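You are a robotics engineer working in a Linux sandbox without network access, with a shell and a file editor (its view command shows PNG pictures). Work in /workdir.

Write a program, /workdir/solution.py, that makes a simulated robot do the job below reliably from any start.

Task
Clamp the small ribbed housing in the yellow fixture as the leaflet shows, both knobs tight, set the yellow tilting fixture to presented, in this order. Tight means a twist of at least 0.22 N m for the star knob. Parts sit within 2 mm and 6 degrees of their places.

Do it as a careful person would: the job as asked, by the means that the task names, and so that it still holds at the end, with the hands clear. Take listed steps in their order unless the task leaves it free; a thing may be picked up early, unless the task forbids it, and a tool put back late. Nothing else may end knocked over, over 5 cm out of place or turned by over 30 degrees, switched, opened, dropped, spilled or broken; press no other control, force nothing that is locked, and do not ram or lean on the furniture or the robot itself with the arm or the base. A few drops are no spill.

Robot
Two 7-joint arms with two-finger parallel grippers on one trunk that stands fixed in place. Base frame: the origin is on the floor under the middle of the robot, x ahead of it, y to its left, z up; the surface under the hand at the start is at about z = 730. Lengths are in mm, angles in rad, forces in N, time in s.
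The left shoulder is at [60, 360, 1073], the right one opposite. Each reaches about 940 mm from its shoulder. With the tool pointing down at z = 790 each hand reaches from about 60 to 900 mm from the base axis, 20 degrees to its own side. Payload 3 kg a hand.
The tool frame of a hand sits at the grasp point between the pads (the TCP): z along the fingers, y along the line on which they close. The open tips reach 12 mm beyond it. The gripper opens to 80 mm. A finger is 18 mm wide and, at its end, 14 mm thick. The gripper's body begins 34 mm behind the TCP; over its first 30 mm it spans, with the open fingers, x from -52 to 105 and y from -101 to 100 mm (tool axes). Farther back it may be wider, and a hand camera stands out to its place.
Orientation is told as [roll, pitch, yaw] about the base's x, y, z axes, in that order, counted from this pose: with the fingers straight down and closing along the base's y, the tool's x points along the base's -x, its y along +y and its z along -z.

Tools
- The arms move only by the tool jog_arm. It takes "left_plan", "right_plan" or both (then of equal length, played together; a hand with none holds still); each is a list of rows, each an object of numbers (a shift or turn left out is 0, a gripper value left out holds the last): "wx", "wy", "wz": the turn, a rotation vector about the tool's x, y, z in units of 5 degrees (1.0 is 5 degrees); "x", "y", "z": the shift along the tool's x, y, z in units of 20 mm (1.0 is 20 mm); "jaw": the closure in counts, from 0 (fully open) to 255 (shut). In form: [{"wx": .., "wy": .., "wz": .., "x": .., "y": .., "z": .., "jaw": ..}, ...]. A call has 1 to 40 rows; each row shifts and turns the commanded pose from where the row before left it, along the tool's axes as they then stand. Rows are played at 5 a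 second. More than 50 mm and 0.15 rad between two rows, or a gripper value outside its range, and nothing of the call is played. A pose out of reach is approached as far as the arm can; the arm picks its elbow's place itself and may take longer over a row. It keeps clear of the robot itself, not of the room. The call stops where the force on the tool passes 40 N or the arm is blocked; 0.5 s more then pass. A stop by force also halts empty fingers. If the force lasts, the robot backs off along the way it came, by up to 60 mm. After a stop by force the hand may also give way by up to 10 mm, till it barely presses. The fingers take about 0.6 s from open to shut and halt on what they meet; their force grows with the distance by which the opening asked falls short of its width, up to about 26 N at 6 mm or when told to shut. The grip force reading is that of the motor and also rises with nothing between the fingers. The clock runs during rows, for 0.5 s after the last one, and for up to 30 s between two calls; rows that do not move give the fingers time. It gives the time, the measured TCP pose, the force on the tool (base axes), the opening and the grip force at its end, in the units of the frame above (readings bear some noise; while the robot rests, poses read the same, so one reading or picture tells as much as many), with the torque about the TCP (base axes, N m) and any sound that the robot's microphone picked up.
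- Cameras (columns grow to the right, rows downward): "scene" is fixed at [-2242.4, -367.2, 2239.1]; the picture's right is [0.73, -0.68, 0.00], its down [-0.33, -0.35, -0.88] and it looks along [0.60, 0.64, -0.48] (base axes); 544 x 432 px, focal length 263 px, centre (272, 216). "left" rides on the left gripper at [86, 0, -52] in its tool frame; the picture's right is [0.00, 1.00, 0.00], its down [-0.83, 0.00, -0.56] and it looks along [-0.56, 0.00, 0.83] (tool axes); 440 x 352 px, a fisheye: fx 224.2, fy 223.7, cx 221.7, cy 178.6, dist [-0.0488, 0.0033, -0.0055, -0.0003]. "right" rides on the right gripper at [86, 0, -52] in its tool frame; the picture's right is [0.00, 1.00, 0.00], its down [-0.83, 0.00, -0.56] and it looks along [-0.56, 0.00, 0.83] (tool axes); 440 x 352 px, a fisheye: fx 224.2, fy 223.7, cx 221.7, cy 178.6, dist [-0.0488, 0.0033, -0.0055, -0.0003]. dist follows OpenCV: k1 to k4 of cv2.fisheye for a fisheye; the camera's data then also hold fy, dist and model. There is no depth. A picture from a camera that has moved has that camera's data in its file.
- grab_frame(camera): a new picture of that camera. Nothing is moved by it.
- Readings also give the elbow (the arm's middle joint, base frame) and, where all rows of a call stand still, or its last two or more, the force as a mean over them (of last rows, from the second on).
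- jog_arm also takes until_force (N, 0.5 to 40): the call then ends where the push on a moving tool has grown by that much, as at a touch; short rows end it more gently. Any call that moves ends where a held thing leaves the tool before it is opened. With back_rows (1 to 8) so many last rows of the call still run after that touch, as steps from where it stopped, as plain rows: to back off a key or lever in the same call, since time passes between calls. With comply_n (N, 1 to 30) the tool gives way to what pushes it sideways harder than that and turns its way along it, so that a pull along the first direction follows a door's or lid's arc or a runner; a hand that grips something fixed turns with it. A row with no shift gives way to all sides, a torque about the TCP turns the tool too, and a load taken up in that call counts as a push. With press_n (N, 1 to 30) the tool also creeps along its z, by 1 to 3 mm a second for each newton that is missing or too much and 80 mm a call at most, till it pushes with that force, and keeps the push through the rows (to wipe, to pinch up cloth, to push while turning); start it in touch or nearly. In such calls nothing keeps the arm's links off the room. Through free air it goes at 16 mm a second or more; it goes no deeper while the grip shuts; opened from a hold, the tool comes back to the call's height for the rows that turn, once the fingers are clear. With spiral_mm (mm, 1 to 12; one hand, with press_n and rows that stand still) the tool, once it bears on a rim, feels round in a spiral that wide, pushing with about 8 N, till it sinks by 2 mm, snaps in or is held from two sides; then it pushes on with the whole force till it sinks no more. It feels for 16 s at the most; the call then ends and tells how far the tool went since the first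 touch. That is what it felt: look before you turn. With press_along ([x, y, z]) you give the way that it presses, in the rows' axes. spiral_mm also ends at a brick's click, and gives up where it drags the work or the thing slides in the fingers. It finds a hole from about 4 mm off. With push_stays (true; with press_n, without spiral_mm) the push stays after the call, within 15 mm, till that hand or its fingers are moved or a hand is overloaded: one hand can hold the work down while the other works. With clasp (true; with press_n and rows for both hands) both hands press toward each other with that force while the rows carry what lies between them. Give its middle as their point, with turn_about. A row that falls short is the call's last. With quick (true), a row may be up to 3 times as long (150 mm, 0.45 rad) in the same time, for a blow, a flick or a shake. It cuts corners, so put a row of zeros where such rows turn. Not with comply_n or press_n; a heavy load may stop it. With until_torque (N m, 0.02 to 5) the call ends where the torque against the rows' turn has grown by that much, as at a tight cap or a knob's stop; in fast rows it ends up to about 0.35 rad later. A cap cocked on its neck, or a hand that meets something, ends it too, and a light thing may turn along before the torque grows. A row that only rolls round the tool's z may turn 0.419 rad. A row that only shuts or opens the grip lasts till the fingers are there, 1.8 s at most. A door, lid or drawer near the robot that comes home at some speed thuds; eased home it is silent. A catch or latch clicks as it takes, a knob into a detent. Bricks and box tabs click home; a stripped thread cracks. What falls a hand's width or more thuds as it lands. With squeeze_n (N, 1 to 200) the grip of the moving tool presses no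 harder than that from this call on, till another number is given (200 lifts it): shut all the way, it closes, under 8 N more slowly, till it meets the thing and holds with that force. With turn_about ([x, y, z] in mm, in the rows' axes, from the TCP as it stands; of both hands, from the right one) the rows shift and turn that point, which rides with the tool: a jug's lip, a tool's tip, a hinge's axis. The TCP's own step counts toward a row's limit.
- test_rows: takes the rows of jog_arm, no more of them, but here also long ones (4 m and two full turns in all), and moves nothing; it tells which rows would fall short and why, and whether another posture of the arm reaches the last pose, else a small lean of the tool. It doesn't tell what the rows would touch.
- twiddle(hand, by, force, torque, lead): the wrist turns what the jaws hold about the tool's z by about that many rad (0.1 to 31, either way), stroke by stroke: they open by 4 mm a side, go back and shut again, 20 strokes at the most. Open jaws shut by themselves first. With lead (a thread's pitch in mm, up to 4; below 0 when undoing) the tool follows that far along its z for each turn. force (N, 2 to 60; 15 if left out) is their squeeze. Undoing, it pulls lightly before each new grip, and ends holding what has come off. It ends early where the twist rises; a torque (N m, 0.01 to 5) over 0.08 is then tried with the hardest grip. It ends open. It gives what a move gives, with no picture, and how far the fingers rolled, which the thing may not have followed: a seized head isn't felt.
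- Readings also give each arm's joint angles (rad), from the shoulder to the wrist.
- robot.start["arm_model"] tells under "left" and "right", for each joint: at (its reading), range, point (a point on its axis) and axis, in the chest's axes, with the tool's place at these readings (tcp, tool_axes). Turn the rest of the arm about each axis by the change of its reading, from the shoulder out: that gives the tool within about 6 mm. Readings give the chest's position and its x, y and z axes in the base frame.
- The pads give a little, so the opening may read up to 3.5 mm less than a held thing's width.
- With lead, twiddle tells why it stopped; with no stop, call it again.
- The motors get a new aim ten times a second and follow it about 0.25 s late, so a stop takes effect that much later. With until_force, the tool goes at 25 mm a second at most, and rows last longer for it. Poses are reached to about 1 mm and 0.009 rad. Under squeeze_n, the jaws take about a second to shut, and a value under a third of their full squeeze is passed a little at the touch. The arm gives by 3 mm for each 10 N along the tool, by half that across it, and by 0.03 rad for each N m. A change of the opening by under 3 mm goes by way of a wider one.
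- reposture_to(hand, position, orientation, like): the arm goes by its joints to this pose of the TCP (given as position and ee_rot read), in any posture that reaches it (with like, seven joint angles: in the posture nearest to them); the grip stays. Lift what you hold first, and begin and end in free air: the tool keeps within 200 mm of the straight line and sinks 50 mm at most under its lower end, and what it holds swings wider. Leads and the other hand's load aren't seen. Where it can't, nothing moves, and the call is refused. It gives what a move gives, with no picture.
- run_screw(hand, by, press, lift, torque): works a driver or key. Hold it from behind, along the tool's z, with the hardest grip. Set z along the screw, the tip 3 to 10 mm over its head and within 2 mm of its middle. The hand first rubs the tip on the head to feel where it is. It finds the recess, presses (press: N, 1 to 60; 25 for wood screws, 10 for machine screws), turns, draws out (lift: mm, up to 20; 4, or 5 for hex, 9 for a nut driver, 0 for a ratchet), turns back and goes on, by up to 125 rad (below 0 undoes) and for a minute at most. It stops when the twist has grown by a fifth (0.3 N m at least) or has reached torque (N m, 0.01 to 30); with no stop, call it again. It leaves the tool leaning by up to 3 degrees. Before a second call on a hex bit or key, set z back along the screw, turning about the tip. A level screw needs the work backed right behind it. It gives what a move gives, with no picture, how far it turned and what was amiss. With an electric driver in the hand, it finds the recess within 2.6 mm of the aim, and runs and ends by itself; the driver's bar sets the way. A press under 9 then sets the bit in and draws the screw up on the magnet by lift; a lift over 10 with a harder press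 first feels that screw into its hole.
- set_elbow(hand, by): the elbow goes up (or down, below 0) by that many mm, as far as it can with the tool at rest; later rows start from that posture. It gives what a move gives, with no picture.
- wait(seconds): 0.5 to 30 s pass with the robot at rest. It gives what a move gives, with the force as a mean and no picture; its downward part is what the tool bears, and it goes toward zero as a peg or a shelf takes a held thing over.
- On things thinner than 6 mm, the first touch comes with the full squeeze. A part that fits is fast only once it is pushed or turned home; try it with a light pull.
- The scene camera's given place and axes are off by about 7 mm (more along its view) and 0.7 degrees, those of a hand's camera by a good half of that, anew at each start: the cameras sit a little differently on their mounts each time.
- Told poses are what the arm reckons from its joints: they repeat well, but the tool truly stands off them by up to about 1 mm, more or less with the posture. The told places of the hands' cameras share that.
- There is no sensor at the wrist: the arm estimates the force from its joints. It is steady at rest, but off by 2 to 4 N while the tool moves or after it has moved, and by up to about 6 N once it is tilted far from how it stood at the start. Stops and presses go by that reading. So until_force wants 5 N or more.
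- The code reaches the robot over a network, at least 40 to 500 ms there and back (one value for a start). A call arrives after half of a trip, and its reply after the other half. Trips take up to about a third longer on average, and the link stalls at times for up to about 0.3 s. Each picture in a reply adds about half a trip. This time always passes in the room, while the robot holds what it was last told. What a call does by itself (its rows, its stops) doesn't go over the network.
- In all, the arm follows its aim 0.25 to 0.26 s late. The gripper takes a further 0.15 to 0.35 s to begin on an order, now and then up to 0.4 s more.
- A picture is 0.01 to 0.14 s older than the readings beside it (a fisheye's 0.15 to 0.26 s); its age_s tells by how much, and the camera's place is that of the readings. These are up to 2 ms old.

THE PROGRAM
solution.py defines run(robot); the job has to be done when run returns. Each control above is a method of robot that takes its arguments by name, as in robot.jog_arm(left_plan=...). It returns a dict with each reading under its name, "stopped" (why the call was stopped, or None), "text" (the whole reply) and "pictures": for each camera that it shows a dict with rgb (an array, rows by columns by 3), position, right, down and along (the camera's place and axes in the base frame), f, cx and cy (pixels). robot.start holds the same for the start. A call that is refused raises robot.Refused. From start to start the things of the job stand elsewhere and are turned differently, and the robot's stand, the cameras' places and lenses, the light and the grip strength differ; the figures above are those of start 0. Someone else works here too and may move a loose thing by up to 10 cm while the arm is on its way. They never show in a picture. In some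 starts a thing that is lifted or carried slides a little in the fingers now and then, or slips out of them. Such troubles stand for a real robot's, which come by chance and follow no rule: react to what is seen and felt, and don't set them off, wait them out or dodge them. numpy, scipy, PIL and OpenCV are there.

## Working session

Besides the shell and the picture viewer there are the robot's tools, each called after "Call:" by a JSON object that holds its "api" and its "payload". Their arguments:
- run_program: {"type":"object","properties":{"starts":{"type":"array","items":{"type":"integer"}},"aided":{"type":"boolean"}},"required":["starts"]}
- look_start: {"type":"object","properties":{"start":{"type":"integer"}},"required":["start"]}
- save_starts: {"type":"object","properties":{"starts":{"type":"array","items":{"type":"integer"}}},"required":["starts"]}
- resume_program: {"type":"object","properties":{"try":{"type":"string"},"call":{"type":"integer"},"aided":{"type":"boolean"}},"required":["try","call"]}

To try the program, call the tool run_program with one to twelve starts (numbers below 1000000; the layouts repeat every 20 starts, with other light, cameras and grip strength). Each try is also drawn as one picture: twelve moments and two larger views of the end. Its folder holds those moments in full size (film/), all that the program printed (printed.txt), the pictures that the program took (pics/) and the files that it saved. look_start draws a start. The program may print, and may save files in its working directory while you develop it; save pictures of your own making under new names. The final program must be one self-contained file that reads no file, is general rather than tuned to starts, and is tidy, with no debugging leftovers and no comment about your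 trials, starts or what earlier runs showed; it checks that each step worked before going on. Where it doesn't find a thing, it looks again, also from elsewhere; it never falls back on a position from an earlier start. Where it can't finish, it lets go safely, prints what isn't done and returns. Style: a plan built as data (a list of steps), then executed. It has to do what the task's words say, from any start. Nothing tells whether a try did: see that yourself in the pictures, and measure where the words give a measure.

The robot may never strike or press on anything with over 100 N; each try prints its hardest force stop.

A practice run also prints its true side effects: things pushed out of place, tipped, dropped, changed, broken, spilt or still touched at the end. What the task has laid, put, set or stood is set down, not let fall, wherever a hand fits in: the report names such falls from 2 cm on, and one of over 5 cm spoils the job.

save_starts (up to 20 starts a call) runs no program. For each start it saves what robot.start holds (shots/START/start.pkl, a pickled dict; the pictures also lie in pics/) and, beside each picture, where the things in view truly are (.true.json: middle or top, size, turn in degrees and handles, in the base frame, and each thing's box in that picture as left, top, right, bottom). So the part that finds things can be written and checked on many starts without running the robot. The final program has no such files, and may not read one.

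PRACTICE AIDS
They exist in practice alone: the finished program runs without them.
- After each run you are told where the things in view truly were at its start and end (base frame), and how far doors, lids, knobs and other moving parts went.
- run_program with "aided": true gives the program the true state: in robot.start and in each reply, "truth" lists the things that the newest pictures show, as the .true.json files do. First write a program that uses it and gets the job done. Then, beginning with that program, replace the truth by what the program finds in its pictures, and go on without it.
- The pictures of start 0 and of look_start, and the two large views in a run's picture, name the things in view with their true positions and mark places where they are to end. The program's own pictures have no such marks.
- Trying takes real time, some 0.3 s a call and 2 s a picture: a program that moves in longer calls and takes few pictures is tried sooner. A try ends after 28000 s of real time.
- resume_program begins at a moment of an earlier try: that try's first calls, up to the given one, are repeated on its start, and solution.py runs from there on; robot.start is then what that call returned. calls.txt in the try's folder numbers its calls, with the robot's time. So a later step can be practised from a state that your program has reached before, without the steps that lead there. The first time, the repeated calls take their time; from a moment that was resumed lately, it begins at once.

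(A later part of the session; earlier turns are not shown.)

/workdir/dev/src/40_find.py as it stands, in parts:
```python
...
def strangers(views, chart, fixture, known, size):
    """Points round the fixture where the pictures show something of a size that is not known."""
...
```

```bash
cd /workdir/runs; for s in 0 1 21 22 23 24 25 27 29 51 53 58; do echo "== $s"; grep -hE "DO |STATE knob([013-9]|1[0-4])|TROUBLE|LOST|NOT UP|identify" 040_start$s/log.txt | cut -c1-170; done
```

```text
== 0
[34 41s] DO knob2 [644, -130, 730]y34 right [644, -130, 752]y114t5 (0, 80, 34, True) open 58 -> stage [377, 3, 730]y-30 cost 0.5
[425 554s]   identify ('knob8', '[375, 12, 730]y122') (2.7)
[425 554s] STATE knob8 [375, 12, 730]y122 truth ([378.0, 8.0, 743.0], 41)
[425 554s] DO knob8 [375, 12, 730]y122 left [376, 0, 777]y179t38 None open 0 -> drag [375, 12, 730]y122 cost 14.0
[450 615s]   identify ('knob2', '[383, -1, 730]y21') (3.4)
== 1
[34 46s] DO knob2 [652, -202, 730]y5 right [652, -202, 752]y165t0 (0, 160, 34, True) open 58 -> stage [378, -128, 730]y-120 cost 0.0
[73 126s] NOT UPRIGHT False ([399.0, -164.0, 740.0], 0)
[90 150s]   identify ('knob2', '[399, -164, 730]y57') (2.8)
[235 336s] NOT UPRIGHT False ([374.0, -124.0, 740.0], 0)
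[252 360s]   identify ('knob2', '[374, -124, 730]y61') (2.7)
[284 412s] TROUBLE the right arm was stopped: it fell 2 mm and 5 degrees short
[285 412s] TROUBLE the right arm finds no way to its goal
[286 412s] TROUBLE the right arm finds no way to its goal
[287 412s] TROUBLE the right arm finds no way to its goal
[288 412s] TROUBLE the right arm finds no way to its goal
[289 412s] TROUBLE the right arm finds no way to its goal
[290 412s] TROUBLE the right arm finds no way to its goal
[301 430s] TROUBLE the right arm was stopped: it fell 11 mm and 0 degrees short
== 21
[34 42s] DO knob2 [598, -305, 730]y3 right [598, -305, 752]y73t0 (0, 70, 34, True) open 58 -> stage [378, -126, 730]y-30 cost 0.0
[114 172s]   identify ('knob6', '[379, -121, 730]y144') (3.0)
[114 172s] STATE knob6 [379, -121, 730]y144 truth ([381.0, -123.0, 743.0], 42)
[114 172s] DO knob6 [379, -121, 730]y144 left [383, -131, 777]y179t38 None open 0 -> drag [379, -121, 730]y144 cost 14.0
[122 205s] TROUBLE the left fingertip misses the knob
[141 237s]   identify ('knob2', '[392, -131, 730]y30') (2.9)
[246 377s]   identify ('knob10', '[366, -149, 730]y-102') (2.7)
[246 377s] STATE knob10 [366, -149, 730]y-102 truth ([367.0, -146.0, 743.0], 41)
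[246 377s] DO knob10 [366, -149, 730]y-102 right [366, -149, 752]y78t0 (0, 180, 34, True) open 58 -> stage [369, -172, 733]y-150 cost 6.0
[278 430s]   identify ('knob2', '[378, -166, 730]y60') (2.8)
[308 476s]   identify ('knob6', '[376, -154, 730]y176') (2.9)
[308 476s] STATE knob6 [376, -154, 730]y176 truth ([380.0, -154.0, 743.0], 41)
[308 476s] DO knob6 [376, -154, 730]y176 left [381, -162, 777]y179t38 None open 0 -> drag [376, -154, 730]y176 cost 14.0
[314 501s] STATE knob6 [378, -152, 730]y175 truth ([380.0, -154.0, 743.0], 41)
[314 501s] DO knob6 [378, -152, 730]y175 right [378, -152, 752]y-5t0 (0, 180, 34, True) open 58 -> stage [369, -172, 733]y-150 cost 6.0
[348 557s]   identify ('knob2', '[379, -167, 730]y28') (3.1)
== 22
[34 47s] DO knob2 [597, -291, 730]y11 right [597, -291, 752]y-29t0 (0, 320, 34, True) open 58 -> stage [388, -17, 730]y90 cost 0.0
[263 391s]   identify ('knob10', '[391, -13, 730]y-69') (2.8)
[263 391s] STATE knob10 [391, -13, 730]y-69 truth ([390.0, -10.0, 743.0], 42)
[263 391s] DO knob10 [391, -13, 730]y-69 left [390, -16, 777]y179t38 None open 0 -> drag [391, -13, 730]y-69 cost 14.0
[290 459s]   identify ('knob2', '[385, 1, 730]y30') (1.0)
[294 466s] TROUBLE the left arm was stopped: stopped in row 4 (left hand): the arm was blocked (forearm on something outside); the commanded pose is now the measured one
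[297 470s] TROUBLE the left arm was stopped: stopped in row 4 (left hand): the arm was blocked (forearm on something outside); the commanded pose is now the measured one
[311 486s] TROUBLE the left arm finds no way to its goal
[315 493s] TROUBLE the left arm was stopped: stopped in row 6 (left hand): the arm was blocked; the commanded pose is now the measured one
[318 496s] TROUBLE the left arm was stopped: stopped in row 4 (left hand): the arm was blocked (upper arm on something outside); the commanded pose is now the measured on
[351 543s]   identify ('knob10', '[390, -8, 730]y-179') (2.9)
[351 543s] STATE knob10 [390, -8, 730]y-179 truth ([394.0, -8.0, 743.0], 42)
[351 543s] DO knob10 [390, -8, 730]y-179 right [390, -8, 752]y1t0 (0, 180, 34, True) open 58 -> stage [378, -63, 733]y-150 cost 6.0
[359 565s] TROUBLE something slipped from the right hand
[375 588s]   identify ('knob2', '[403, -9, 730]y24') (2.8)
== 23
[34 54s] DO knob2 [459, -74, 730]y7 right [459, -74, 752]y-3t0 (0, 350, 34, True) open 58 -> stage [379, 2, 730]y60 cost 0.0
[40 87s] DO knob2 [428, -168, 730]y4 right [428, -168, 752]y84t0 (0, 80, 34, True) open 58 -> stage [379, 2, 730]y-30 cost 0.0
[130 243s]   identify ('knob6', '[373, -6, 730]y33') (2.9)
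[130 243s] STATE knob6 [373, -6, 730]y33 truth ([370.0, -6.0, 743.0], 42)
[130 243s] DO knob6 [373, -6, 730]y33 left [370, -15, 777]y179t38 None open 0 -> drag [373, -6, 730]y33 cost 14.0
[159 322s]   identify ('knob2', '[362, -12, 730]y34') (2.9)
== 24
[34 38s] DO knob2 [475, -121, 730]y24 right [475, -121, 752]y-16t0 (0, 320, 34, True) open 58 -> stage [388, -18, 730]y90 cost 0.0
[38 65s] DO knob2 [474, -143, 730]y24 right [474, -143, 752]y-16t0 (0, 320, 34, True) open 58 -> stage [388, -18, 730]y90 cost 0.0
[41 68s] DO knob2 [473, -200, 730]y28 right [473, -200, 752]y108t0 (0, 80, 34, True) open 58 -> stage [388, -18, 730]y-30 cost 0.0
[297 350s]   identify ('knob6', '[416, -28, 730]y176') (2.7)
[297 350s] STATE knob6 [416, -28, 730]y176 truth ([420.0, -29.0, 743.0], 41)
[297 350s] DO knob6 [416, -28, 730]y176 right [416, -28, 752]y-4t0 (0, 180, 34, True) open 58 -> stage [378, -63, 733]y-150 cost 6.0
[329 402s]   identify ('knob2', '[387, -57, 730]y30') (2.9)
== 25
[34 42s] DO knob2 [534, -122, 730]y45 right [534, -122, 752]y125t0 (0, 80, 34, True) open 58 -> stage [398, -17, 730]y-30 cost 0.0
[58 100s]   identify ('knob2', '[538, -30, 730]y48') (2.8)
[58 100s] DO knob2 [743, -248, 730]y14 right [743, -248, 752]y154t0 (0, 140, 34, True) open 58 -> stage [398, -17, 730]y-90 cost 0.0
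[153 233s]   identify ('knob10', '[412, -21, 730]y-169') (2.8)
[153 233s] STATE knob10 [412, -21, 730]y-169 truth ([416.0, -21.0, 743.0], 41)
[153 233s] DO knob10 [412, -21, 730]y-169 left [418, -27, 777]y179t38 None open 0 -> drag [412, -21, 730]y-169 cost 14.0
[159 259s] TROUBLE the left arm was stopped: stopped in row 31 (left hand): the arm was blocked (forearm on something outside); the commanded pose is now the measured one
[159 259s] STATE knob10 [412, -21, 730]y-169 truth ([416.0, -21.0, 743.0], 41)
[159 259s] DO knob10 [412, -21, 730]y-169 right [412, -21, 752]y11t0 (0, 180, 34, True) open 58 -> stage [389, -63, 733]y-150 cost 6.0
[171 280s] NOT UPRIGHT False ([537.0, -30.0, 740.0], 0)
[188 303s]   identify ('knob8', '[412, -21, 730]y-158') (2.8)
[197 323s]   identify ('knob2', '[538, -30, 730]y48') (2.8)
[271 437s]   identify ('knob2', '[429, -8, 730]y-11') 
[278 450s] NOT UPRIGHT False ([431.0, -9.0, 743.0], 23)
[295 475s]   identify ('knob10', '[400, -20, 730]y-157') (3.0)
[304 494s]   identify None (3.3)
[313 514s]   identify ('knob10', '[401, -20, 730]y-158') (2.6)
[313 514s] STATE knob10 [401, -20, 730]y-158 truth ([404.0, -19.0, 743.0], 43)
[313 514s] DO knob10 [401, -20, 730]y-158 left [401, -20, 752]y22t0 (0, 180, 34, True) open 58 -> stage [429, 108, 733]y150 cost 6.1
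[347 574s]   identify ('knob2', '[437, 103, 730]y3') (1.0)
[351 580s] TROUBLE the left arm was stopped: stopped in row 2 (left hand): the arm was blocked; the commanded pose is now the measured one
[382 618s]   identify None 
[391 627s]   identify None 
[400 634s]   identify None 
[400 634s] STATE knob10 [399, -20, 730]y-158 truth ([430.0, -5.0, 740.0], 0)
[400 634s] DO knob10 [399, -20, 730]y-158 right [399, -20, 752]y22t0 (0, 180, 34, True) open 58 -> stage [429, -23, 733]y-150 cost 6.0
== 27
[34 50s] DO knob2 [380, 48, 730]y46 right [380, 48, 752]y146t0 (0, 100, 34, True) open 58 -> stage [390, -78, 730]y-60 cost 0.1
[323 491s] NOT UPRIGHT False ([390.0, -89.0, 740.0], 0)
[340 518s]   identify ('knob2', '[390, -89, 730]y38') (3.0)
== 29
[34 39s] DO knob2 [495, -17, 730]y53 right [495, -17, 752]y13t0 (0, 320, 34, True) open 58 -> stage [388, 3, 730]y90 cost 0.0
[210 265s]   identify ('knob8', '[382, -18, 730]y-101') (2.9)
[210 265s] STATE knob8 [382, -18, 730]y-101 truth ([382.0, -14.0, 743.0], 42)
[210 265s] DO knob8 [382, -18, 730]y-101 left [386, -21, 777]y179t38 None open 0 -> drag [382, -18, 730]y-101 cost 14.0
[237 332s]   identify ('knob2', '[384, -1, 730]y32') (2.7)
[255 354s] TROUBLE the left arm was stopped: stopped in row 6 (left hand): the arm was blocked; the commanded pose is now the measured one
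[256 354s] TROUBLE the left arm finds no way to its goal
[346 452s]   identify ('knob12', '[393, 1, 730]y165') (3.3)
[346 452s] STATE knob12 [393, 1, 730]y165 truth ([396.0, 1.0, 743.0], 42)
[346 452s] DO knob12 [393, 1, 730]y165 left [393, 1, 752]y-15t0 (0, 180, 34, True) open 58 -> stage [382, 13, 733]y120 cost 6.0
[357 477s] TROUBLE the left arm finds no way to its goal
[381 509s]   identify ('knob12', '[389, 83, 730]y150') (1.0)
[387 516s] STATE knob12 [389, 83, 730]y150 truth ([392.0, 80.0, 743.0], 42)
[387 516s] DO knob12 [389, 83, 730]y150 left [392, 72, 777]y179t38 None open 0 -> drag [389, 83, 730]y150 cost 14.0
[391 526s] TROUBLE the left arm was stopped: stopped in row 9 (left hand): the arm was blocked (upper arm on something outside); the commanded pose is now the measured on
[391 526s] STATE knob12 [389, 83, 730]y150 truth ([392.0, 80.0, 743.0], 42)
[391 526s] DO knob12 [389, 83, 730]y150 left [389, 83, 752]y-30t0 (0, 180, 34, True) open 58 -> stage [418, 9, 733]y150 cost 6.0
[395 530s] TROUBLE the left arm was stopped: stopped in row 5 (left hand): the arm was blocked (upper arm on something outside); the commanded pose is now the measured on
[395 530s] STATE knob12 [389, 83, 730]y150 truth ([392.0, 80.0, 743.0], 42)
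[395 530s] DO knob12 [389, 83, 730]y150 left [394, 84, 777]y165t42 None open 0 -> drag [389, 83, 730]y150 cost 14.0
[420 575s]   identify ('knob2', '[404, 74, 730]y12') 
[424 581s] TROUBLE the left arm was stopped: stopped in row 3 (left hand): the arm was blocked (forearm on something outside); the commanded pose is now the measured one
== 51
[34 42s] DO knob2 [500, 71, 730]y26 left [500, 71, 752]y36t0 (0, 10, 34, True) open 58 -> stage [397, 4, 730]y-60 cost 0.0
[138 200s]   identify ('knob6', '[390, 37, 730]y-175') (3.0)
[138 200s] STATE knob6 [390, 37, 730]y-175 truth ([394.0, 36.0, 743.0], 41)
[138 200s] DO knob6 [390, 37, 730]y-175 left [395, 30, 777]y179t38 None open 0 -> drag [390, 37, 730]y-175 cost 14.0
[163 258s]   identify ('knob2', '[408, 41, 730]y3') (2.8)
[308 438s] NOT UPRIGHT False ([423.0, -10.0, 740.0], 0)
[327 463s]   identify ('knob2', '[422, -9, 730]y5') (3.0)
[375 537s]   identify ('knob8', '[414, 17, 730]y-139') (2.9)
[375 537s] STATE knob8 [414, 17, 730]y-139 truth ([418.0, 18.0, 743.0], 41)
[375 537s] DO knob8 [414, 17, 730]y-139 left [414, 17, 752]y41t0 (0, 180, 34, True) open 58 -> stage [391, 14, 734]y120 cost 6.0
[407 595s]   identify ('knob2', '[397, 4, 730]y15') (3.1)
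== 53
[34 47s] DO knob2 [402, -149, 730]y42 right [402, -149, 752]y2t0 (0, 320, 34, True) open 58 -> stage [379, 3, 730]y90 cost 0.0
[333 478s]   identify ('knob10', '[364, -12, 730]y-26') (3.0)
[333 478s] STATE knob10 [364, -12, 730]y-26 truth ([360.0, -9.0, 743.0], 42)
[333 478s] DO knob10 [364, -12, 730]y-26 left [360, -17, 777]y179t38 None open 0 -> drag [364, -12, 730]y-26 cost 14.0
[360 551s]   identify ('knob2', '[352, -5, 730]y1') (2.8)
== 58
[34 49s] DO knob2 [594, -236, 730]y10 right [594, -236, 752]y90t0 (0, 80, 34, True) open 58 -> stage [389, -7, 730]y-30 cost 0.0
[40 81s] DO knob2 [587, -309, 730]y6 right [587, -309, 752]y86t0 (0, 80, 34, True) open 58 -> stage [389, -7, 730]y-30 cost 0.0
[173 282s]   identify ('knob10', '[382, 12, 730]y-180') (2.7)
[173 282s] STATE knob10 [382, 12, 730]y-180 truth ([384.0, 10.0, 743.0], 41)
[173 282s] DO knob10 [382, 12, 730]y-180 left [382, 12, 752]y0t0 (0, 180, 34, True) open 58 -> stage [379, 39, 733]y150 cost 6.0
[205 341s]   identify ('knob2', '[389, 33, 730]y1') (2.8)
[294 466s] NOT UPRIGHT False ([387.0, -20.0, 740.0], 0)
[313 496s]   identify ('knob2', '[387, -20, 730]y5') (3.3)
[388 617s]   identify ('knob12', '[391, 4, 730]y-95') (2.9)
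[388 617s] STATE knob12 [391, 4, 730]y-95 truth ([390.0, 6.0, 743.0], 41)
[388 617s] DO knob12 [391, 4, 730]y-95 left [395, 1, 777]y179t38 None open 0 -> drag [391, 4, 730]y-95 cost 14.0
```

```bash
cd /workdir/runs
for s in 22 25 29; do echo "== $s"; grep -nE -B6 -m2 "blocked" 040_start$s/log.txt | cut -c1-200; done; echo; grep -n -B8 -A12 "fell 2 mm" 040_start1/log.txt | cut -c1-220
```

```text
== 22
203-[272 426s]   feel left 9.7 
204-[274 430s] look_for 
205-[278 440s]   pic 74 look_for left [381, 8, 939]y-0t20
206-[281 445s]   pic 75 look_for left [381, 7, 1030]y-60t20
207-[281 445s] examine 
208-[281 445s]   strangers [[383.0, 7.0], [399.0, -29.0]] 
209:[283 449s]   stop left  the arm was blocked; the commanded pose is now th [383.0, 9.0, 952.0] F [ 1.   1.7 -1.6] T [-0.31  0.26  0.14] w 80.0
210-[283 449s]   TEXT the left upper arm leant on something, up to 33 N
211-[284 451s]   TEXT the left upper arm leant on something, up to 12 N
212:[284 451s] PRINT   trouble: the left arm was stopped: stopped in row 13 (left hand): the arm was blocked; the commanded pose is now the measured one
== 25
102-[153 233s]   pic 38 examine right [423, -21, 830]y-160t0
103-[153 233s]   identify ('knob10', '[412, -21, 730]y-169') (2.8)
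104-[153 233s] STATE knob10 [412, -21, 730]y-169 truth ([416.0, -21.0, 743.0], 41)
105-[153 233s] DO knob10 [412, -21, 730]y-169 left [418, -27, 777]y179t38 None open 0 -> drag [412, -21, 730]y-169 cost 14.0
106-[153 233s] approach 
107-[157 249s]   grip left 0.0 26.7
108:[158 258s]   stop left  the arm was blocked (forearm on something outside [419.0, 13.0, 862.0] F [ 2.1 -0.7  1.9] T [-0.02  0.27 -0.11] w 0.0
109-[158 258s]   TEXT the left forearm leant on something, up to 19 N
110-[159 259s]   TEXT the left forearm leant on something, up to 12 N
111:[159 259s] TROUBLE the left arm was stopped: stopped in row 31 (left hand): the arm was blocked (forearm on something outside); the commanded pose is now the measured one
== 29
178-[245 345s]   feel left 9.5 
179-[246 345s]   pic 64 v left [381, -4, 766]y-3t32
180-[248 347s]   pic 65 v left [363, 22, 766]y-3t32
181-[251 350s]   pic 66 v left [363, 23, 809]y-3t32
182-[251 350s] RESULT ('edge', 0.0, 30.0, 12.0, 40.0) rise 10 depth 0.5 aim [-1.05  0.42] F [ 1.9 -1.3  6.3] (5, -3, 9) (36, -4, 10) (38, -6, 0)
183-[251 350s] STATE knob2 [368, 33, 730]y91 truth ([368.0, 33.0, 740.0], 0)
184:[254 353s]   stop left  the arm was blocked; the commanded pose is now th [362.0, 31.0, 814.0] F [-0.8  0.8 -0.8] T [-0.22 -0.15 -0.11] w 0.0
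185-[254 353s]   TEXT the left upper arm leant on something, up to 16 N
186-[255 354s]   TEXT the left upper arm leant on something, up to 11 N
187:[255 354s] TROUBLE the left arm was stopped: stopped in row 6 (left hand): the arm was blocked; the commanded pose is now the measured one

196-[273 398s]   stop right  the force on the tool changed by as much as was a [362.0, -147.0, 766.0] F [-2.1  0.2  0.6] T [ 0.   -0.16 -0.09] w 0.0
197-[274 399s]   stop right  the force on the tool changed by as much as was a [362.0, -147.0, 766.0] F [-1.4  0.4 -0.4] T [ 0.09 -0.17 -0.11] w 0.0
198-[274 399s]   feel left 7.5 
199-[275 399s]   pic 73 v right [362, -147, 767]y-62t21
200-[277 402s]   pic 74 v right [378, -120, 767]y-62t21
201-[280 405s]   pic 75 v right [378, -120, 808]y-62t21
202-[280 405s] RESULT ('corner', 6.0, 15, 15, 0.0) rise 14 depth -1.5 aim [0.36 1.69] F [-1.9 -2.4 13.4] (-1, 1, 0) (31, 1, 0) (31, 1, 0)
203-[280 405s] STATE knob2 [373, -126, 730]y-177 truth ([373.0, -126.0, 740.0], 0)
204:[284 412s] TROUBLE the right arm was stopped: it fell 2 mm and 5 degrees short
205-[284 412s] recover 
206-[284 412s] STATE knob2 [373, -126, 730]y-177 truth ([373.0, -126.0, 740.0], 0)
207-[285 412s]   cannot follow right ['[367, -111, 819]y-15t19', '[372, -123, 819]y-4t24', '[376, -135, 819]y7t44', '[376, -135, 799]y7t44', '[376, -135, 769]y7t44']
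208-[285 412s] TROUBLE the right arm finds no way to its goal
209-[285 412s] recover 
210-[285 412s] STATE knob2 [373, -126, 730]y-177 truth ([373.0, -126.0, 740.0], 0)
211-[286 412s]   cannot follow right ['[367, -111, 819]y-15t19', '[368, -122, 819]y-19t28', '[369, -133, 819]y-23t44', '[369, -133, 799]y-23t44', '[369, -133, 769]y-23t44']
212-[286 412s] TROUBLE the right arm finds no way to its goal
213-[286 412s] recover 
214-[286 412s] STATE knob2 [373, -126, 730]y-177 truth ([373.0, -126.0, 740.0], 0)
215-[287 412s]   cannot follow right ['[367, -111, 818]y-15t19', '[369, -117, 817]y-6t20', '[371, -124, 816]y3t32', '[371, -124, 796]y3t32', '[371, -124, 766]y3t32']
216-[287 412s] TROUBLE the right arm finds no way to its goal
```

```bash
cd /workdir/runs; grep -h "blocked" 0[23]*/log.txt | grep -v PRINT | cut -c1-160 | head -20; grep -l blocked 0[23]*/log.txt; ls 040_start25/film
```

```text
[124 198s]   stop left  the arm was blocked (forearm on s [721.0, -4.0, 756.0] F [ 0.1 -0.2  1.9] T [-0.03 -0.05  0.01] w 57.6
[125 200s]   stop left  the arm was blocked (forearm on s [721.0, -5.0, 755.0] F [-0.1  2.1  1. ] T [-0.16  0.02  0.02] w 57.6
[94 201s]   stop left  the arm was blocked; the commande [881.0, 90.0, 818.0] F [ 0.6 -0.7 -1.3] T [-0.03 -0.01  0.11] w 79.9
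[98 204s]   stop left  the arm was blocked (forearm on s [882.0, 88.0, 819.0] F [ 2.8 -1.1  0.3] T [ 0.16  0.15 -0.06] w 79.9
[102 208s]   stop left  the arm was blocked (forearm on s [891.0, 79.0, 827.0] F [ 0.2 -0.1 -1.8] T [-0.06 -0.06 -0.12] w 79.9
[106 212s]   stop left  the arm was blocked (forearm on s [895.0, 73.0, 809.0] F [ 2.4  0.1 -0.6] T [-0.13  0.16 -0.17] w 79.9
[110 215s]   stop left  the arm was blocked; the commande [892.0, 85.0, 808.0] F [ 2.3 -1.5  0.4] T [ 0.02  0.22 -0.01] w 79.9
[114 218s]   stop left  the arm was blocked (forearm on s [892.0, 82.0, 808.0] F [4.8 2.7 0.4] T [-0.07  0.47 -0.06] w 79.9
[118 220s]   stop left  the arm was blocked; the commande [889.0, 82.0, 810.0] F [ 2.4 -0.2 -1.8] T [ 0.    0.08 -0.07] w 79.9
[89 177s]   stop left  the arm was blocked (hand on some [851.0, 9.0, 763.0] F [-0.7 -1.   1.5] T [ 0.06 -0.09  0.13] w 0.0
[91 180s]   stop left  the arm was blocked (hand on some [856.0, 9.0, 766.0] F [-2.2 -1.5 -0.5] T [-0.07 -0.3   0.1 ] w 0.0
[92 181s]   stop left  the arm was blocked; the commande [846.0, 9.0, 760.0] F [1. 0. 1.] T [-0.11  0.1  -0.19] w 0.0
[117 244s]   stop left  the arm was blocked (hand on some [853.0, 17.0, 766.0] F [-1.5 -0.2  1.1] T [-0.17 -0.12 -0.03] w 0.0
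[119 248s]   stop left  the arm was blocked (hand on some [852.0, 17.0, 766.0] F [-0.2  1.4 -0.4] T [-0.2  -0.04 -0.11] w 0.0
[144 310s]   stop left  the arm was blocked (hand on some [853.0, 17.0, 763.0] F [-2.4 -0.9  0.5] T [-0.01 -0.31 -0.09] w 0.0
[146 313s]   stop left  the arm was blocked (hand on some [852.0, 17.0, 763.0] F [-0.3 -2.4  0.3] T [ 0.16 -0.07 -0.08] w 0.0
[171 375s]   stop left  the arm was blocked (hand on some [853.0, 18.0, 772.0] F [-2.6  0.6 -0.3] T [-0.14 -0.34  0.01] w 0.0
[113 213s]   stop left  the arm was blocked (upper arm on [857.0, 23.0, 812.0] F [1.6 0.7 0.3] T [-0.24  0.2   0.01] w 0.0
[114 214s]   stop left  the arm was blocked (upper arm on [859.0, 24.0, 814.0] F [0.9 0.4 0. ] T [-0.24  0.12 -0.11] w 0.0
[115 215s]   stop left  the arm was blocked (upper arm on [860.0, 25.0, 815.0] F [ 1.5 -0.1  0.4] T [-0.22  0.23 -0.14] w 0.0
029_start40/log.txt
029_start56/log.txt
036_start72/log.txt
036_start76/log.txt
039_start116/log.txt
039_start96/log.txt
00_0s.png
01_25s.png
02_64s.png
03_96s.png
04_128s.png
05_165s.png
06_206s.png
07_266s.png
08_335s.png
09_437s.png
10_549s.png
11_646s.png
```

```bash
cd /workdir/dev; ls; wc -l src/*; cat mk.sh; cat src/10_base.py
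```

```text
a.png
b.png
ba.py
c.png
c1.py
c2.py
c3.py
c4.py
c5.py
dv.py
e1.py
e2.py
e3.py
e4.py
e5.py
e6.py
ed.py
g1.py
g2.py
g3.py
geo.py
grp0.png
grp1.png
grp2.png
grp3.png
held.pkl
hooks.py
layouts.pkl
layouts.py
lib.py
mk.sh
mods.py
off6L.npy
res.py
show.py
src
src_v1
src_v2
t1.py
t10.py
t11.py
t12.py
t13.py
t14.py
t15.py
t16.py
t17.py
t18.py
t19.py
t2.py
t20.py
t21.py
t22.py
t23.py
t24.py
t25.py
t26.py
t27.py
t28.py
t29.py
t3.py
t30.py
t31.py
t32.py
t33.py
t34.py
t35.py
t36.py
t37.py
t38.py
t39.py
t4.py
t40.py
t41.py
t42.py
t43.py
t5.py
t6.py
t7.py
t8.py
t9.py
x1.py
x2.py
x3.py
  216 src/10_base.py
  110 src/20_models.py
  145 src/25_parts.py
  143 src/30_view.py
  267 src/40_find.py
  282 src/50_arm.py
  257 src/60_grasp.py
   77 src/70_bench.py
  418 src/80_job.py
   37 src/90_plan.py
 1952 total
#!/bin/bash
cd /workdir/dev; cat src/*.py "$@" > ../solution.py; python -m py_compile ../solution.py
"""Clamp the ribbed housing in the yellow tilting fixture, then tilt it to "presented".

The job is the list PLAN at the end of this file. Lengths are in mm and angles in
degrees; a pose is a 4x4 matrix in the base frame unless it is said otherwise.
"""
import functools
import itertools
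import math
from collections import Counter, namedtuple

import cv2
import numpy as np
from scipy.spatial.transform import Rotation

TABLE = 730.0
LOOSE_HEIGHT = 48.0
UP = np.array([0.0, 0.0, 1.0])


class Trouble(Exception):
    """Something did not go as planned; the text says what."""


class Slip(Trouble):
    """A part has left the fingers."""


def succeeds(action, *arguments):
    """Whether an action goes through; a trouble is reported."""
    try:
        action(*arguments)
    except Trouble as trouble:
        print(f"  trouble: {trouble}")
        return False
    return True


# ---------------------------------------------------------------- geometry

def frame(at=(0, 0, 0), turn=(0, 0, 0)):
    """A pose from a position and a rotation vector."""
    pose = np.eye(4)
    pose[:3, :3] = Rotation.from_rotvec(np.asarray(turn, float), degrees=True).as_matrix()
    pose[:3, 3] = at
    return pose


def flat(x, y, z, yaw=0.0):
    return frame((x, y, z), (0, 0, yaw))


def nudge(six):
    return frame(six[:3], six[3:6])


def inverse(pose):
    return np.linalg.inv(pose)


def apply(pose, points):
    return np.asarray(points, float) @ pose[:3, :3].T + pose[:3, 3]


def shifted(pose, by):
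    return frame(by) @ pose


def raised(pose, height):
    return shifted(pose, height * UP)


def turn_of(pose):
    return Rotation.from_matrix(pose[:3, :3]).as_rotvec(degrees=True)


def yaw_of(pose):
    return math.degrees(math.atan2(pose[1, 0] - pose[0, 1], pose[0, 0] + pose[1, 1]))


def lean_of(pose):
    return math.degrees(math.acos(np.clip(pose[2, 2], -1, 1)))


def apart(a, b):
    """The distance and the angle between two poses."""
    step = inverse(a) @ b
    return np.linalg.norm(step[:3, 3]), np.linalg.norm(turn_of(step))


def distance_between(a, b):
    """How far apart two poses are as seen from above."""
    return np.linalg.norm(a[:2, 3] - b[:2, 3])


def wrapped(angle, period=360.0):
    return (angle + period / 2) % period - period / 2


def unit(vectors):
    vectors = np.asarray(vectors, float)
    return vectors / np.maximum(np.linalg.norm(vectors, axis=-1, keepdims=True), 1e-9)


class Box:
    """A solid box, given by its extents in a frame; its upright edges may be rounded."""

    def __init__(self, x, y, z, corner=0.0, pose=np.eye(4)):
        self.extents, self.corner, self.pose = (x, y, z), corner, pose
        low, high = np.sort(np.array([x, y, z], float)).T
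        self.half = (high - low) / 2
        self.middle = pose @ frame((low + high) / 2)
        self.into = inverse(self.middle)

    def at(self, pose):
        return Box(*self.extents, self.corner, pose @ self.pose)

    def distance(self, points):
        out = np.abs(apply(self.into, points)) - self.half
        x, y = out[..., 0] + self.corner, out[..., 1] + self.corner
        side = np.hypot(np.maximum(x, 0), np.maximum(y, 0)) + np.minimum(np.maximum(x, y), 0)
        side, top = side - self.corner, out[..., 2]
        return (np.hypot(np.maximum(side, 0), np.maximum(top, 0))
                + np.minimum(np.maximum(side, top), 0))

    def hides(self, eye, points, grown=0.0):
        """Which points the box hides from the eye."""
        start = apply(self.into, eye)
        ray = apply(self.into, points) - start + 1e-9
        half = self.half + grown
        a, b = (-half - start) / ray, (half - start) / ray
        enter, leave = np.minimum(a, b).max(-1), np.maximum(a, b).min(-1)
        return (enter < leave) & (enter < 1) & (leave > 0)

    def balls(self, radius):
        """Rows (x, y, z, radius) of balls that fill the box."""
        radius = min(radius, self.half.min())
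        axes = [np.linspace(-room, room, 1 + math.ceil(room / (0.7 * radius)))
                for room in self.half - radius]
        centres = apply(self.middle, list(itertools.product(*axes)))
        return np.c_[centres, np.full(len(centres), radius)]


def post(x, y, radius, z):
    return Box((x - radius, x + radius), (y - radius, y + radius), z, radius)


def placed(boxes, pose):
    return [box.at(pose) for box in boxes]


def circle(x, y, radius):
    """A closed outline, counter-clockwise; reversed, an outline stands for a hole."""
    angle = np.linspace(0, 2 * np.pi, 48, endpoint=False)
    return np.c_[x + radius * np.cos(angle), y + radius * np.sin(angle)]


def oblong(x, y, corner=0.01):
    ring = circle(0, 0, corner)
    quarters = [np.roll(ring, -12 * i, 0)[:13] for i in range(4)]
    xs, ys = (x[1] - corner, x[0] + corner), (y[1] - corner, y[0] + corner)
    centres = [(xs[0], ys[0]), (xs[1], ys[0]), (xs[1], ys[1]), (xs[0], ys[1])]
    return np.vstack([quarter + centre for quarter, centre in zip(quarters, centres)])


def mirrored(upper):
    """A closed outline from its half with y > 0, listed from +x to -x."""
    upper = np.asarray(upper, float)
    return np.vstack([upper, upper[::-1] * [1, -1]])


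class Edges:
    """Points on the rims of a model, with what is needed to find them in a picture.

    `cap` and `wall` are the normals of the two faces that meet in a rim. `tint` is the colour
    that the inside of an outline has more of than its outside; zero stands for any change.
    """

    def __init__(self, table):
        self.table = table
        self.points, self.along, self.cap, self.wall, self.tint = np.split(table, 5, axis=1)

    def __add__(self, other):
        return Edges(np.vstack([self.table, other.table]))

    def __getitem__(self, which):
        return Edges(self.table[which])

    def __len__(self):
        return len(self.table)

    def at(self, pose):
        directions = [column @ pose[:3, :3].T for column in (self.along, self.cap, self.wall)]
        return Edges(np.hstack([apply(pose, self.points), *directions, self.tint]))


def rim(outline, z, cap=1, tint=(0, 0, 0), printed=False, spacing=2.0):
    """Edges along an outline: the top (cap 1) or bottom (cap -1) of a wall, or a printed line."""
    ring = np.vstack([outline, outline[:1]])
    run = np.r_[0, np.cumsum(np.linalg.norm(np.diff(ring, axis=0), axis=1))]
    count = max(12, round(run[-1] / spacing))
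    where = (np.arange(count) + 0.5) * run[-1] / count

    def at(lengths):
        xy = [np.interp(lengths % run[-1], run, column) for column in ring.T]
        return np.c_[xy[0], xy[1], np.full(count, z)]

    along = unit(at(where + 0.6) - at(where - 0.6))
    wall = np.cross(along, UP) * (not printed)
    return Edges(np.c_[at(where), along, np.tile(cap * UP, (count, 1)), wall,
                       np.tile(tint, (count, 1))])


def prism(outline, bottom, top, **look):
    return rim(outline, top, 1, **look) + rim(outline, bottom, -1, **look)
```

```bash
cd /workdir/dev; cat src/20_models.py src/25_parts.py
```

```text
# ---------------------------------------------------------------- the hand

POINTING_DOWN = frame(turn=(0, 180, 0))
CAMERA = frame((86.3, 0, -52.5), (0, -34.25, 0)) @ frame(turn=(0, 0, 90))
IMAGE_CIRCLE = 230.0
FAINT = 0.035
FULLY_OPEN = 80.0


def fingers(width):
    """The two fingers in the tool's frame."""
    inner = width / 2
    return [box for side in (1, -1) for box in (
        Box((-9, 9), (side * inner, side * (inner + 14)), (-6, 12)),
        Box((-10, 10), (side * (inner + 3), side * (inner + 22)), (-20, -6)),
        Box((-11, 11), (side * (inner + 3), side * (inner + 27)), (-36, -20)))]


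def palm():
    return [Box((-17, 17), (-102, 102), (-66, -34)), Box((-32, 32), (-102, 102), (-100, -60))]


def body_balls():
    """Balls that fill the hand without its fingers, and the wrist."""
    block = Box((-53, -24), (-16, 16), (-83, -44))
    camera = [Box((72, 107), (-16, 16), (-82, -37)), Box((20, 90), (-12, 12), (-100, -60))]
    wrist = [(0, 0, -135, 47), (-39, 39, -132, 26), (0, 0, -175, 49), (0, 0, -215, 52)]
    return np.vstack([box.balls(16) for box in palm() + camera] + [block.balls(9), wrist])


BODY_BALLS = body_balls()


@functools.cache
def hand_balls(width):
    return np.vstack([BODY_BALLS] + [box.balls(7) for box in fingers(width)])


# ---------------------------------------------------------------- the fixture
# Its frame lies on the table under the middle of the tilting axis; y runs along that axis.

YELLOW = np.array([0.6, 0.4, -1.0])
WHITE = np.array([1.0, 1.0, 1.0]) / 3
PLATE_TOP, PAD_TOP, PIN_TOP, HEEL_TOP, STUD_TOP = 56.0, 60.0, 75.0, 104.0, 128.0
STUD_Y = 80.0
LEVER = frame((0, -153, 68))
LEVER_REST, LEVER_TRAVEL, LEVER_GRIP = 20.0, 40.0, 106.0


def lever(angle):
    """The lever's frame, z along its rod, when the plate is tilted by this angle."""
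    return LEVER @ frame(turn=(0, LEVER_REST - angle, 0))


def tilted(angle):
    """Where the plate, and all that it carries, goes when it is tilted by this angle."""
    return lever(angle) @ inverse(lever(0))


def both_sides(make):
    return [box for side in (1, -1) for box in make(side)]


PLATE = Box((-52, 52), (-120, 120), (46, PLATE_TOP))
ON_PLATE = [post(0, 30, 5.5, (PAD_TOP, PIN_TOP)), post(0, -27, 8.5, (PAD_TOP, PIN_TOP)),
            Box((38, 51), (-22.5, 22.5), (PLATE_TOP, 66))] + both_sides(lambda side: [
                post(0, side * STUD_Y, 4.5, (PLATE_TOP, STUD_TOP)),
                Box((-18, 18), (side * 98, side * 120.5), (PLATE_TOP, 112)),
                Box((-11, 22), (-8, 8), (PLATE_TOP, 77), 5, flat(35, side * 65, 0, side * 53))])
STAND = [Box((-89, 65), (-166, 166), (0, 10)), Box((-16, 16), (-166, -133), (52, 84))] + both_sides(
    lambda side: [Box((-46, 46), (side * 122, side * 135), (9, 45)),
                  Box((-28, 28), (side * 122, side * 135), (45, 91))])
WORK_ZONE = Box((-350, 330), (-405, 395), (-1, 1))
LEVER_PARTS = [post(0, 0, 6, (0, 72)), post(0, 0, 11, (71, 122))]


def plate_edges():
    bare = dict(tint=-YELLOW, spacing=2.0)
    edges = prism(oblong((-52, 52), (-120, 120)), 46.8, PLATE_TOP, tint=YELLOW, spacing=3.0)
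    edges = edges[(edges.points[:, 0] < 50) | (np.abs(edges.points[:, 1]) > 88)]
    for x, y, radius in ((0, 30, 11.9), (0, -27, 14.9), (19, 0, 3.5), (-19, 0, 3.5)):
        edges += prism(circle(x, y, radius), PLATE_TOP - 0.3, PAD_TOP + 1, **bare)
    for x, y in itertools.product((38, -38), (110, -110)):
        edges += rim(circle(x, y, 3.9), PLATE_TOP + 0.7, printed=True, **bare)
    return edges + rim(oblong((-47.8, -39.7), (-19.5, 19.5)), PLATE_TOP + 0.2, printed=True, **bare)


PLATE_EDGES = plate_edges()
LABEL_EDGES = rim(oblong((-84.2, -63.4), (-155.6, 155.6)), 10.4, printed=True, tint=WHITE, spacing=5.0)
FIXTURE_EDGES = PLATE_EDGES + LABEL_EDGES
FIXTURE_BLOCKERS = ([Box((-51, 51), (-119, 119), (48, PLATE_TOP - 1))] + ON_PLATE + STAND[1:]
                    + placed(LEVER_PARTS, lever(0)))


def fixture_boxes(pose):
    return placed([PLATE] + ON_PLATE + STAND + placed(LEVER_PARTS, lever(0)), pose)


# ---------------------------------------------------------------- the leaflets
# A leaflet stands as a tent; its frame lies under the middle of the foot of its printed face.

LEAFLET_HALF_WIDTH, LEAFLET_SLOPE = 210.0, 282.0
LEAFLET_FACE = frame(turn=(0, -70, 0))
LEAFLET_BACK = frame((188, 0, 0), (0, -110, 0))
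LEAFLET_SIDES = (-LEAFLET_HALF_WIDTH, LEAFLET_HALF_WIDTH)
LEAFLET_EDGES = rim(oblong((0, LEAFLET_SLOPE), LEAFLET_SIDES), 0, printed=True, tint=WHITE, spacing=8.0)
LEAFLET = [Box((0, LEAFLET_SLOPE), LEAFLET_SIDES, (-3, 3), pose=LEAFLET_FACE),
           Box((0, LEAFLET_SLOPE), LEAFLET_SIDES, (-3, 3), pose=LEAFLET_BACK)]


# ---------------------------------------------------------------- the loose parts
# A part's frame lies in the middle of its underside, with x along its length.

# `walls` hide some of the edges, `boxes` enclose the part, and `touches` are points on its top.
# A part that has fallen over is a kind of its own, of the same name, with a `righting`.
Kind = namedtuple("Kind", "name height period edges walls boxes grip_height grips touches look righting",
                  defaults=[None])
# The part is set down turned by a rotation vector. The jaws then go to their `opening`, and the
# hand through the (y, z) shifts of `shove`, so that a finger tips the part over. Where there is
# no room to grip it, a fingertip can tip it in the direction of one of its `strokes`.
Righting = namedtuple("Righting", "turn strokes opening shove", defaults=[(), None, ()])
# The least score of a kind's outline; the ranges of its brightness and yellowness against the table.
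Look = namedtuple("Look", "score shade yellow")
# A grip that is not `square` serves only to bring a part out of a tight place.
Grip = namedtuple("Grip", "x yaw width square")
Thing = namedtuple("Thing", "kind pose")


def merged(*outlines, without=()):
    """The outline round several shapes, with some others cut away."""
    canvas = np.zeros((1400, 1400), np.uint8)
    for value, shapes in ((1, outlines), (0, without)):
        for shape in shapes:
            cv2.fillPoly(canvas, [np.round(shape * 10 + 700).astype(np.int32)], value)
    contour = max(cv2.findContours(canvas, cv2.RETR_EXTERNAL, cv2.CHAIN_APPROX_NONE)[0], key=len)
    return (contour[::-4, 0] - 700) / 10


def hull(*outlines):
    return cv2.convexHull(np.vstack(outlines).astype(np.float32))[:, 0].astype(float)


def housing():
    """Open side up; +x is the end with the big bore."""
    holes = [(x, side * y) for x, y in ((-14, 22.5), (40, 21.5)) for side in (1, -1)]
    bosses = [circle(x, y, 5.8) for x, y in holes]
    tabs = mirrored([(61, 11.7), (50, 13.6), (-50, 13.6), (-61, 11.7)])
    outside = merged(hull(circle(-30, 0, 25), circle(27, 0, 28.3)), tabs)
    inside = merged(hull(circle(-30, 0, 19), circle(27, 0, 22.5)), without=bosses)
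    edges = rim(outside, 44) + rim(inside[::-1], 44)
    for x, y in holes:
        edges += rim(circle(x, y, 2.3)[::-1], 44)
    for x, bore, boss in ((27, 9, 16), (-30, 6, 13)):
        edges += rim(circle(x, 0, bore)[::-1], 11) + rim(circle(x, 0, boss), 11)
    walls = both_sides(lambda side: [Box((-45, 45), (side * 20, side * 26), (11, 43)),
                                     Box((side * 47, side * 58), (-22, 22), (11, 43))])
    boxes = [Box((-55, 55), (-28, 28), (0, 44), 24), Box((-61, 61), (-13, 13), (30, 44))]
    grips = [Grip(0, 0, 55, True), Grip(0, 180, 55, True)]
    grips += [Grip(x, yaw, 12, False) for x in (55, -55) for yaw in (90, 270)]
    touches = [(55, 0, 44), (-55, 0, 44), (0, 23.5, 44), (0, -23.5, 44)]
    return Kind("housing", 44, 360, edges, walls, boxes, 33, grips, touches,
                Look(0.48, (0.5, 9), (-9, 0.35)))


def strap():
    edges = prism(oblong((-29.65, 29.65), (-10.9, 10.9), 4.1), 0.9, 9.1, spacing=1.5)
    edges += prism(circle(0, 0, 4.45)[::-1], 0.9, 9.1, spacing=1.5)
    walls = both_sides(lambda side: [Box((-27, 27), (side * 4.8, side * 10), (1.4, 8.6)),
                                     Box((side * 4.8, side * 28), (-9, 9), (1.4, 8.6))])
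    grips = []
    for yaw in range(0, 360, 15):
        along, across, _ = apply(flat(0, 0, 0, -yaw), edges.points).T
        grips.append(Grip(0, yaw, round(2 * across[np.abs(along) < 10].max()), yaw % 180 == 0))
    touches = list(itertools.product((22, 11, -11, -22), (4, -4), [10]))
    return Kind("strap", 10, 180, edges, walls, [Box((-30, 30), (-11, 11), (0, 10), 4)], 9, grips, touches,
                Look(0.55, (0.5, 9), (0.2, 9)))


def knob():
    angle = np.linspace(0, 2 * np.pi, 180, endpoint=False)
    radius = 16.35 - 1.77 * np.cos(6 * angle) - 0.2 * np.cos(12 * angle)
    star = np.c_[radius * np.cos(angle), radius * np.sin(angle)]
    edges = prism(star, 8.9, 21, spacing=1.2) + rim(circle(0, 0, 4.1)[::-1], 21, spacing=1.0)
    edges += rim(circle(0, 0, 8), 0, -1, spacing=1.2) + rim(circle(0, 0, 4.1)[::-1], 0, -1, spacing=1.2)
    grips = [Grip(0, yaw, 34, True) for yaw in range(0, 360, 10)]
    walls = [Box((-14.5, 14.5), (-6, 6), (9.4, 20.5), pose=flat(0, 0, 0, yaw)) for yaw in (30, 90, 150)]
    walls += [Box((-5.2, 5.2), (-5.2, 5.2), (0.5, 10))]
    touches = [(*point, 21) for point in circle(0, 0, 10)[::4]]
    return Kind("knob", 21, 60, edges, walls, [post(0, 0, 17.5, (0, 21))], 17, grips, touches,
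                Look(0.47, (0, 0.85), (-9, 0.3)))


HOUSING, STRAP, KNOB = housing(), strap(), knob()
STOCK = {HOUSING.name: 1, STRAP.name: 2, KNOB.name: 2}


def radius_of(kind):
    return np.linalg.norm(kind.edges.points[:, :2], axis=1).max()


def resting(kind, turn):
    """A part's pose when it is turned and then lowered on to the table, its grip over the origin."""
    x, y, _ = apply(turn, (0, 0, kind.grip_height))
    return frame((-x, -y, -apply(turn, kind.edges.points)[:, 2].min())) @ turn


def fallen(kind, turn, period, grip_height, grips, touches, righting):
    pose = resting(kind, turn)
    edges = kind.edges.at(pose)
    return Kind(kind.name, edges.points[:, 2].max(), period, edges, placed(kind.walls, pose),
                placed(kind.boxes, pose), grip_height, grips, apply(pose, touches), kind.look, righting)


def fallen_kinds():
    """The other ways in which each part can come to rest."""
    def across(width, yaws=(0, 180)):
        return [Grip(0, yaw, width, True) for yaw in yaws]

    underside = rim(hull(circle(-30, 0, 25), circle(27, 0, 28.3)), 0, -1)
    underside += rim(circle(27, 0, 9)[::-1], 0, -1) + rim(circle(-30, 0, 6)[::-1], 0, -1)
    case = HOUSING._replace(edges=HOUSING.edges + underside, grip_height=22, walls=[
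        *HOUSING.walls, Box((-45, 45), (-20, 20), (1, 10))])
    kinds = [fallen(case, frame(turn=(90, 0, 0)) @ flat(0, 0, 0, yaw + side * 3.3), 360, 47, across(44),
                    [(x, side * 26.6, 22) for x in (-20, 0, 20)], Righting((-42, 0, 0), (), 60, [(45, 0)]))
             for side, yaw in ((1, 0), (-1, 180))]
    kinds.append(fallen(STRAP._replace(grip_height=5), frame(turn=(90, 0, 0)), 180, 15, across(10),
                        [(x, 11, 5) for x in (-20, -10, 10, 20)], Righting((0, 0, 0), [(0, 1, 0), (0, -1, 0)], 80, [(35, 8), (42, 12), (52, 12)])))
    for yaw in range(0, 60, 15):
        rolled, top = flat(0, 0, 0, yaw), KNOB.touches
        side = apply(inverse(rolled), [(-15.5, y, 15) for y in (-4, 0, 4)])
        kinds.append(fallen(KNOB, frame(turn=(0, 41, 0)) @ rolled, 360, 17, across(34), top, Righting((0, -41, 0), [(-1, 0, 0)])))
        kinds.append(fallen(KNOB, frame(turn=(0, 90, 0)) @ rolled, 360, 17, across(34), side, Righting((0, -70, 0), [(-1, 0, 0)])))
    under = [(*point, 8.9) for point in circle(0, 0, 12)[4::8]]
    return kinds + [fallen(KNOB, POINTING_DOWN, 60, 9, across(34, range(0, 360, 60)), under, Righting((0, -74, 0)))]


KINDS = [HOUSING, STRAP, KNOB, *fallen_kinds()]

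# A seat is a part's place in the fixture's frame. `turns` are the yaws that the part may have
# there; `lead` is how far above it the part first meets its pin or stud.
Seat = namedtuple("Seat", "name kind place turns lead")
KNOB_TIGHT, KNOB_STARTED, THREAD_PITCH = HEEL_TOP + STRAP.height, STUD_TOP - 7, 1.25
ON_PINS = Seat("the housing", HOUSING, (0, 0, PAD_TOP), (-90,), PIN_TOP - PAD_TOP)
LEFT_STRAP, RIGHT_STRAP = (
    Seat(f"the {side} strap", STRAP, (0, y, HEEL_TOP), (-90, 90), STUD_TOP - HEEL_TOP)
    for side, y in (("left", STUD_Y), ("right", -STUD_Y)))
LEFT_KNOB, RIGHT_KNOB = (
    Seat(f"the {side} knob", KNOB, (0, y, KNOB_STARTED), range(0, 360, 15), STUD_TOP - KNOB_STARTED)
    for side, y in (("left", STUD_Y), ("right", -STUD_Y)))


def boxes_of(things):
    return [box for thing in things for box in placed(thing.kind.boxes, thing.pose)]
```

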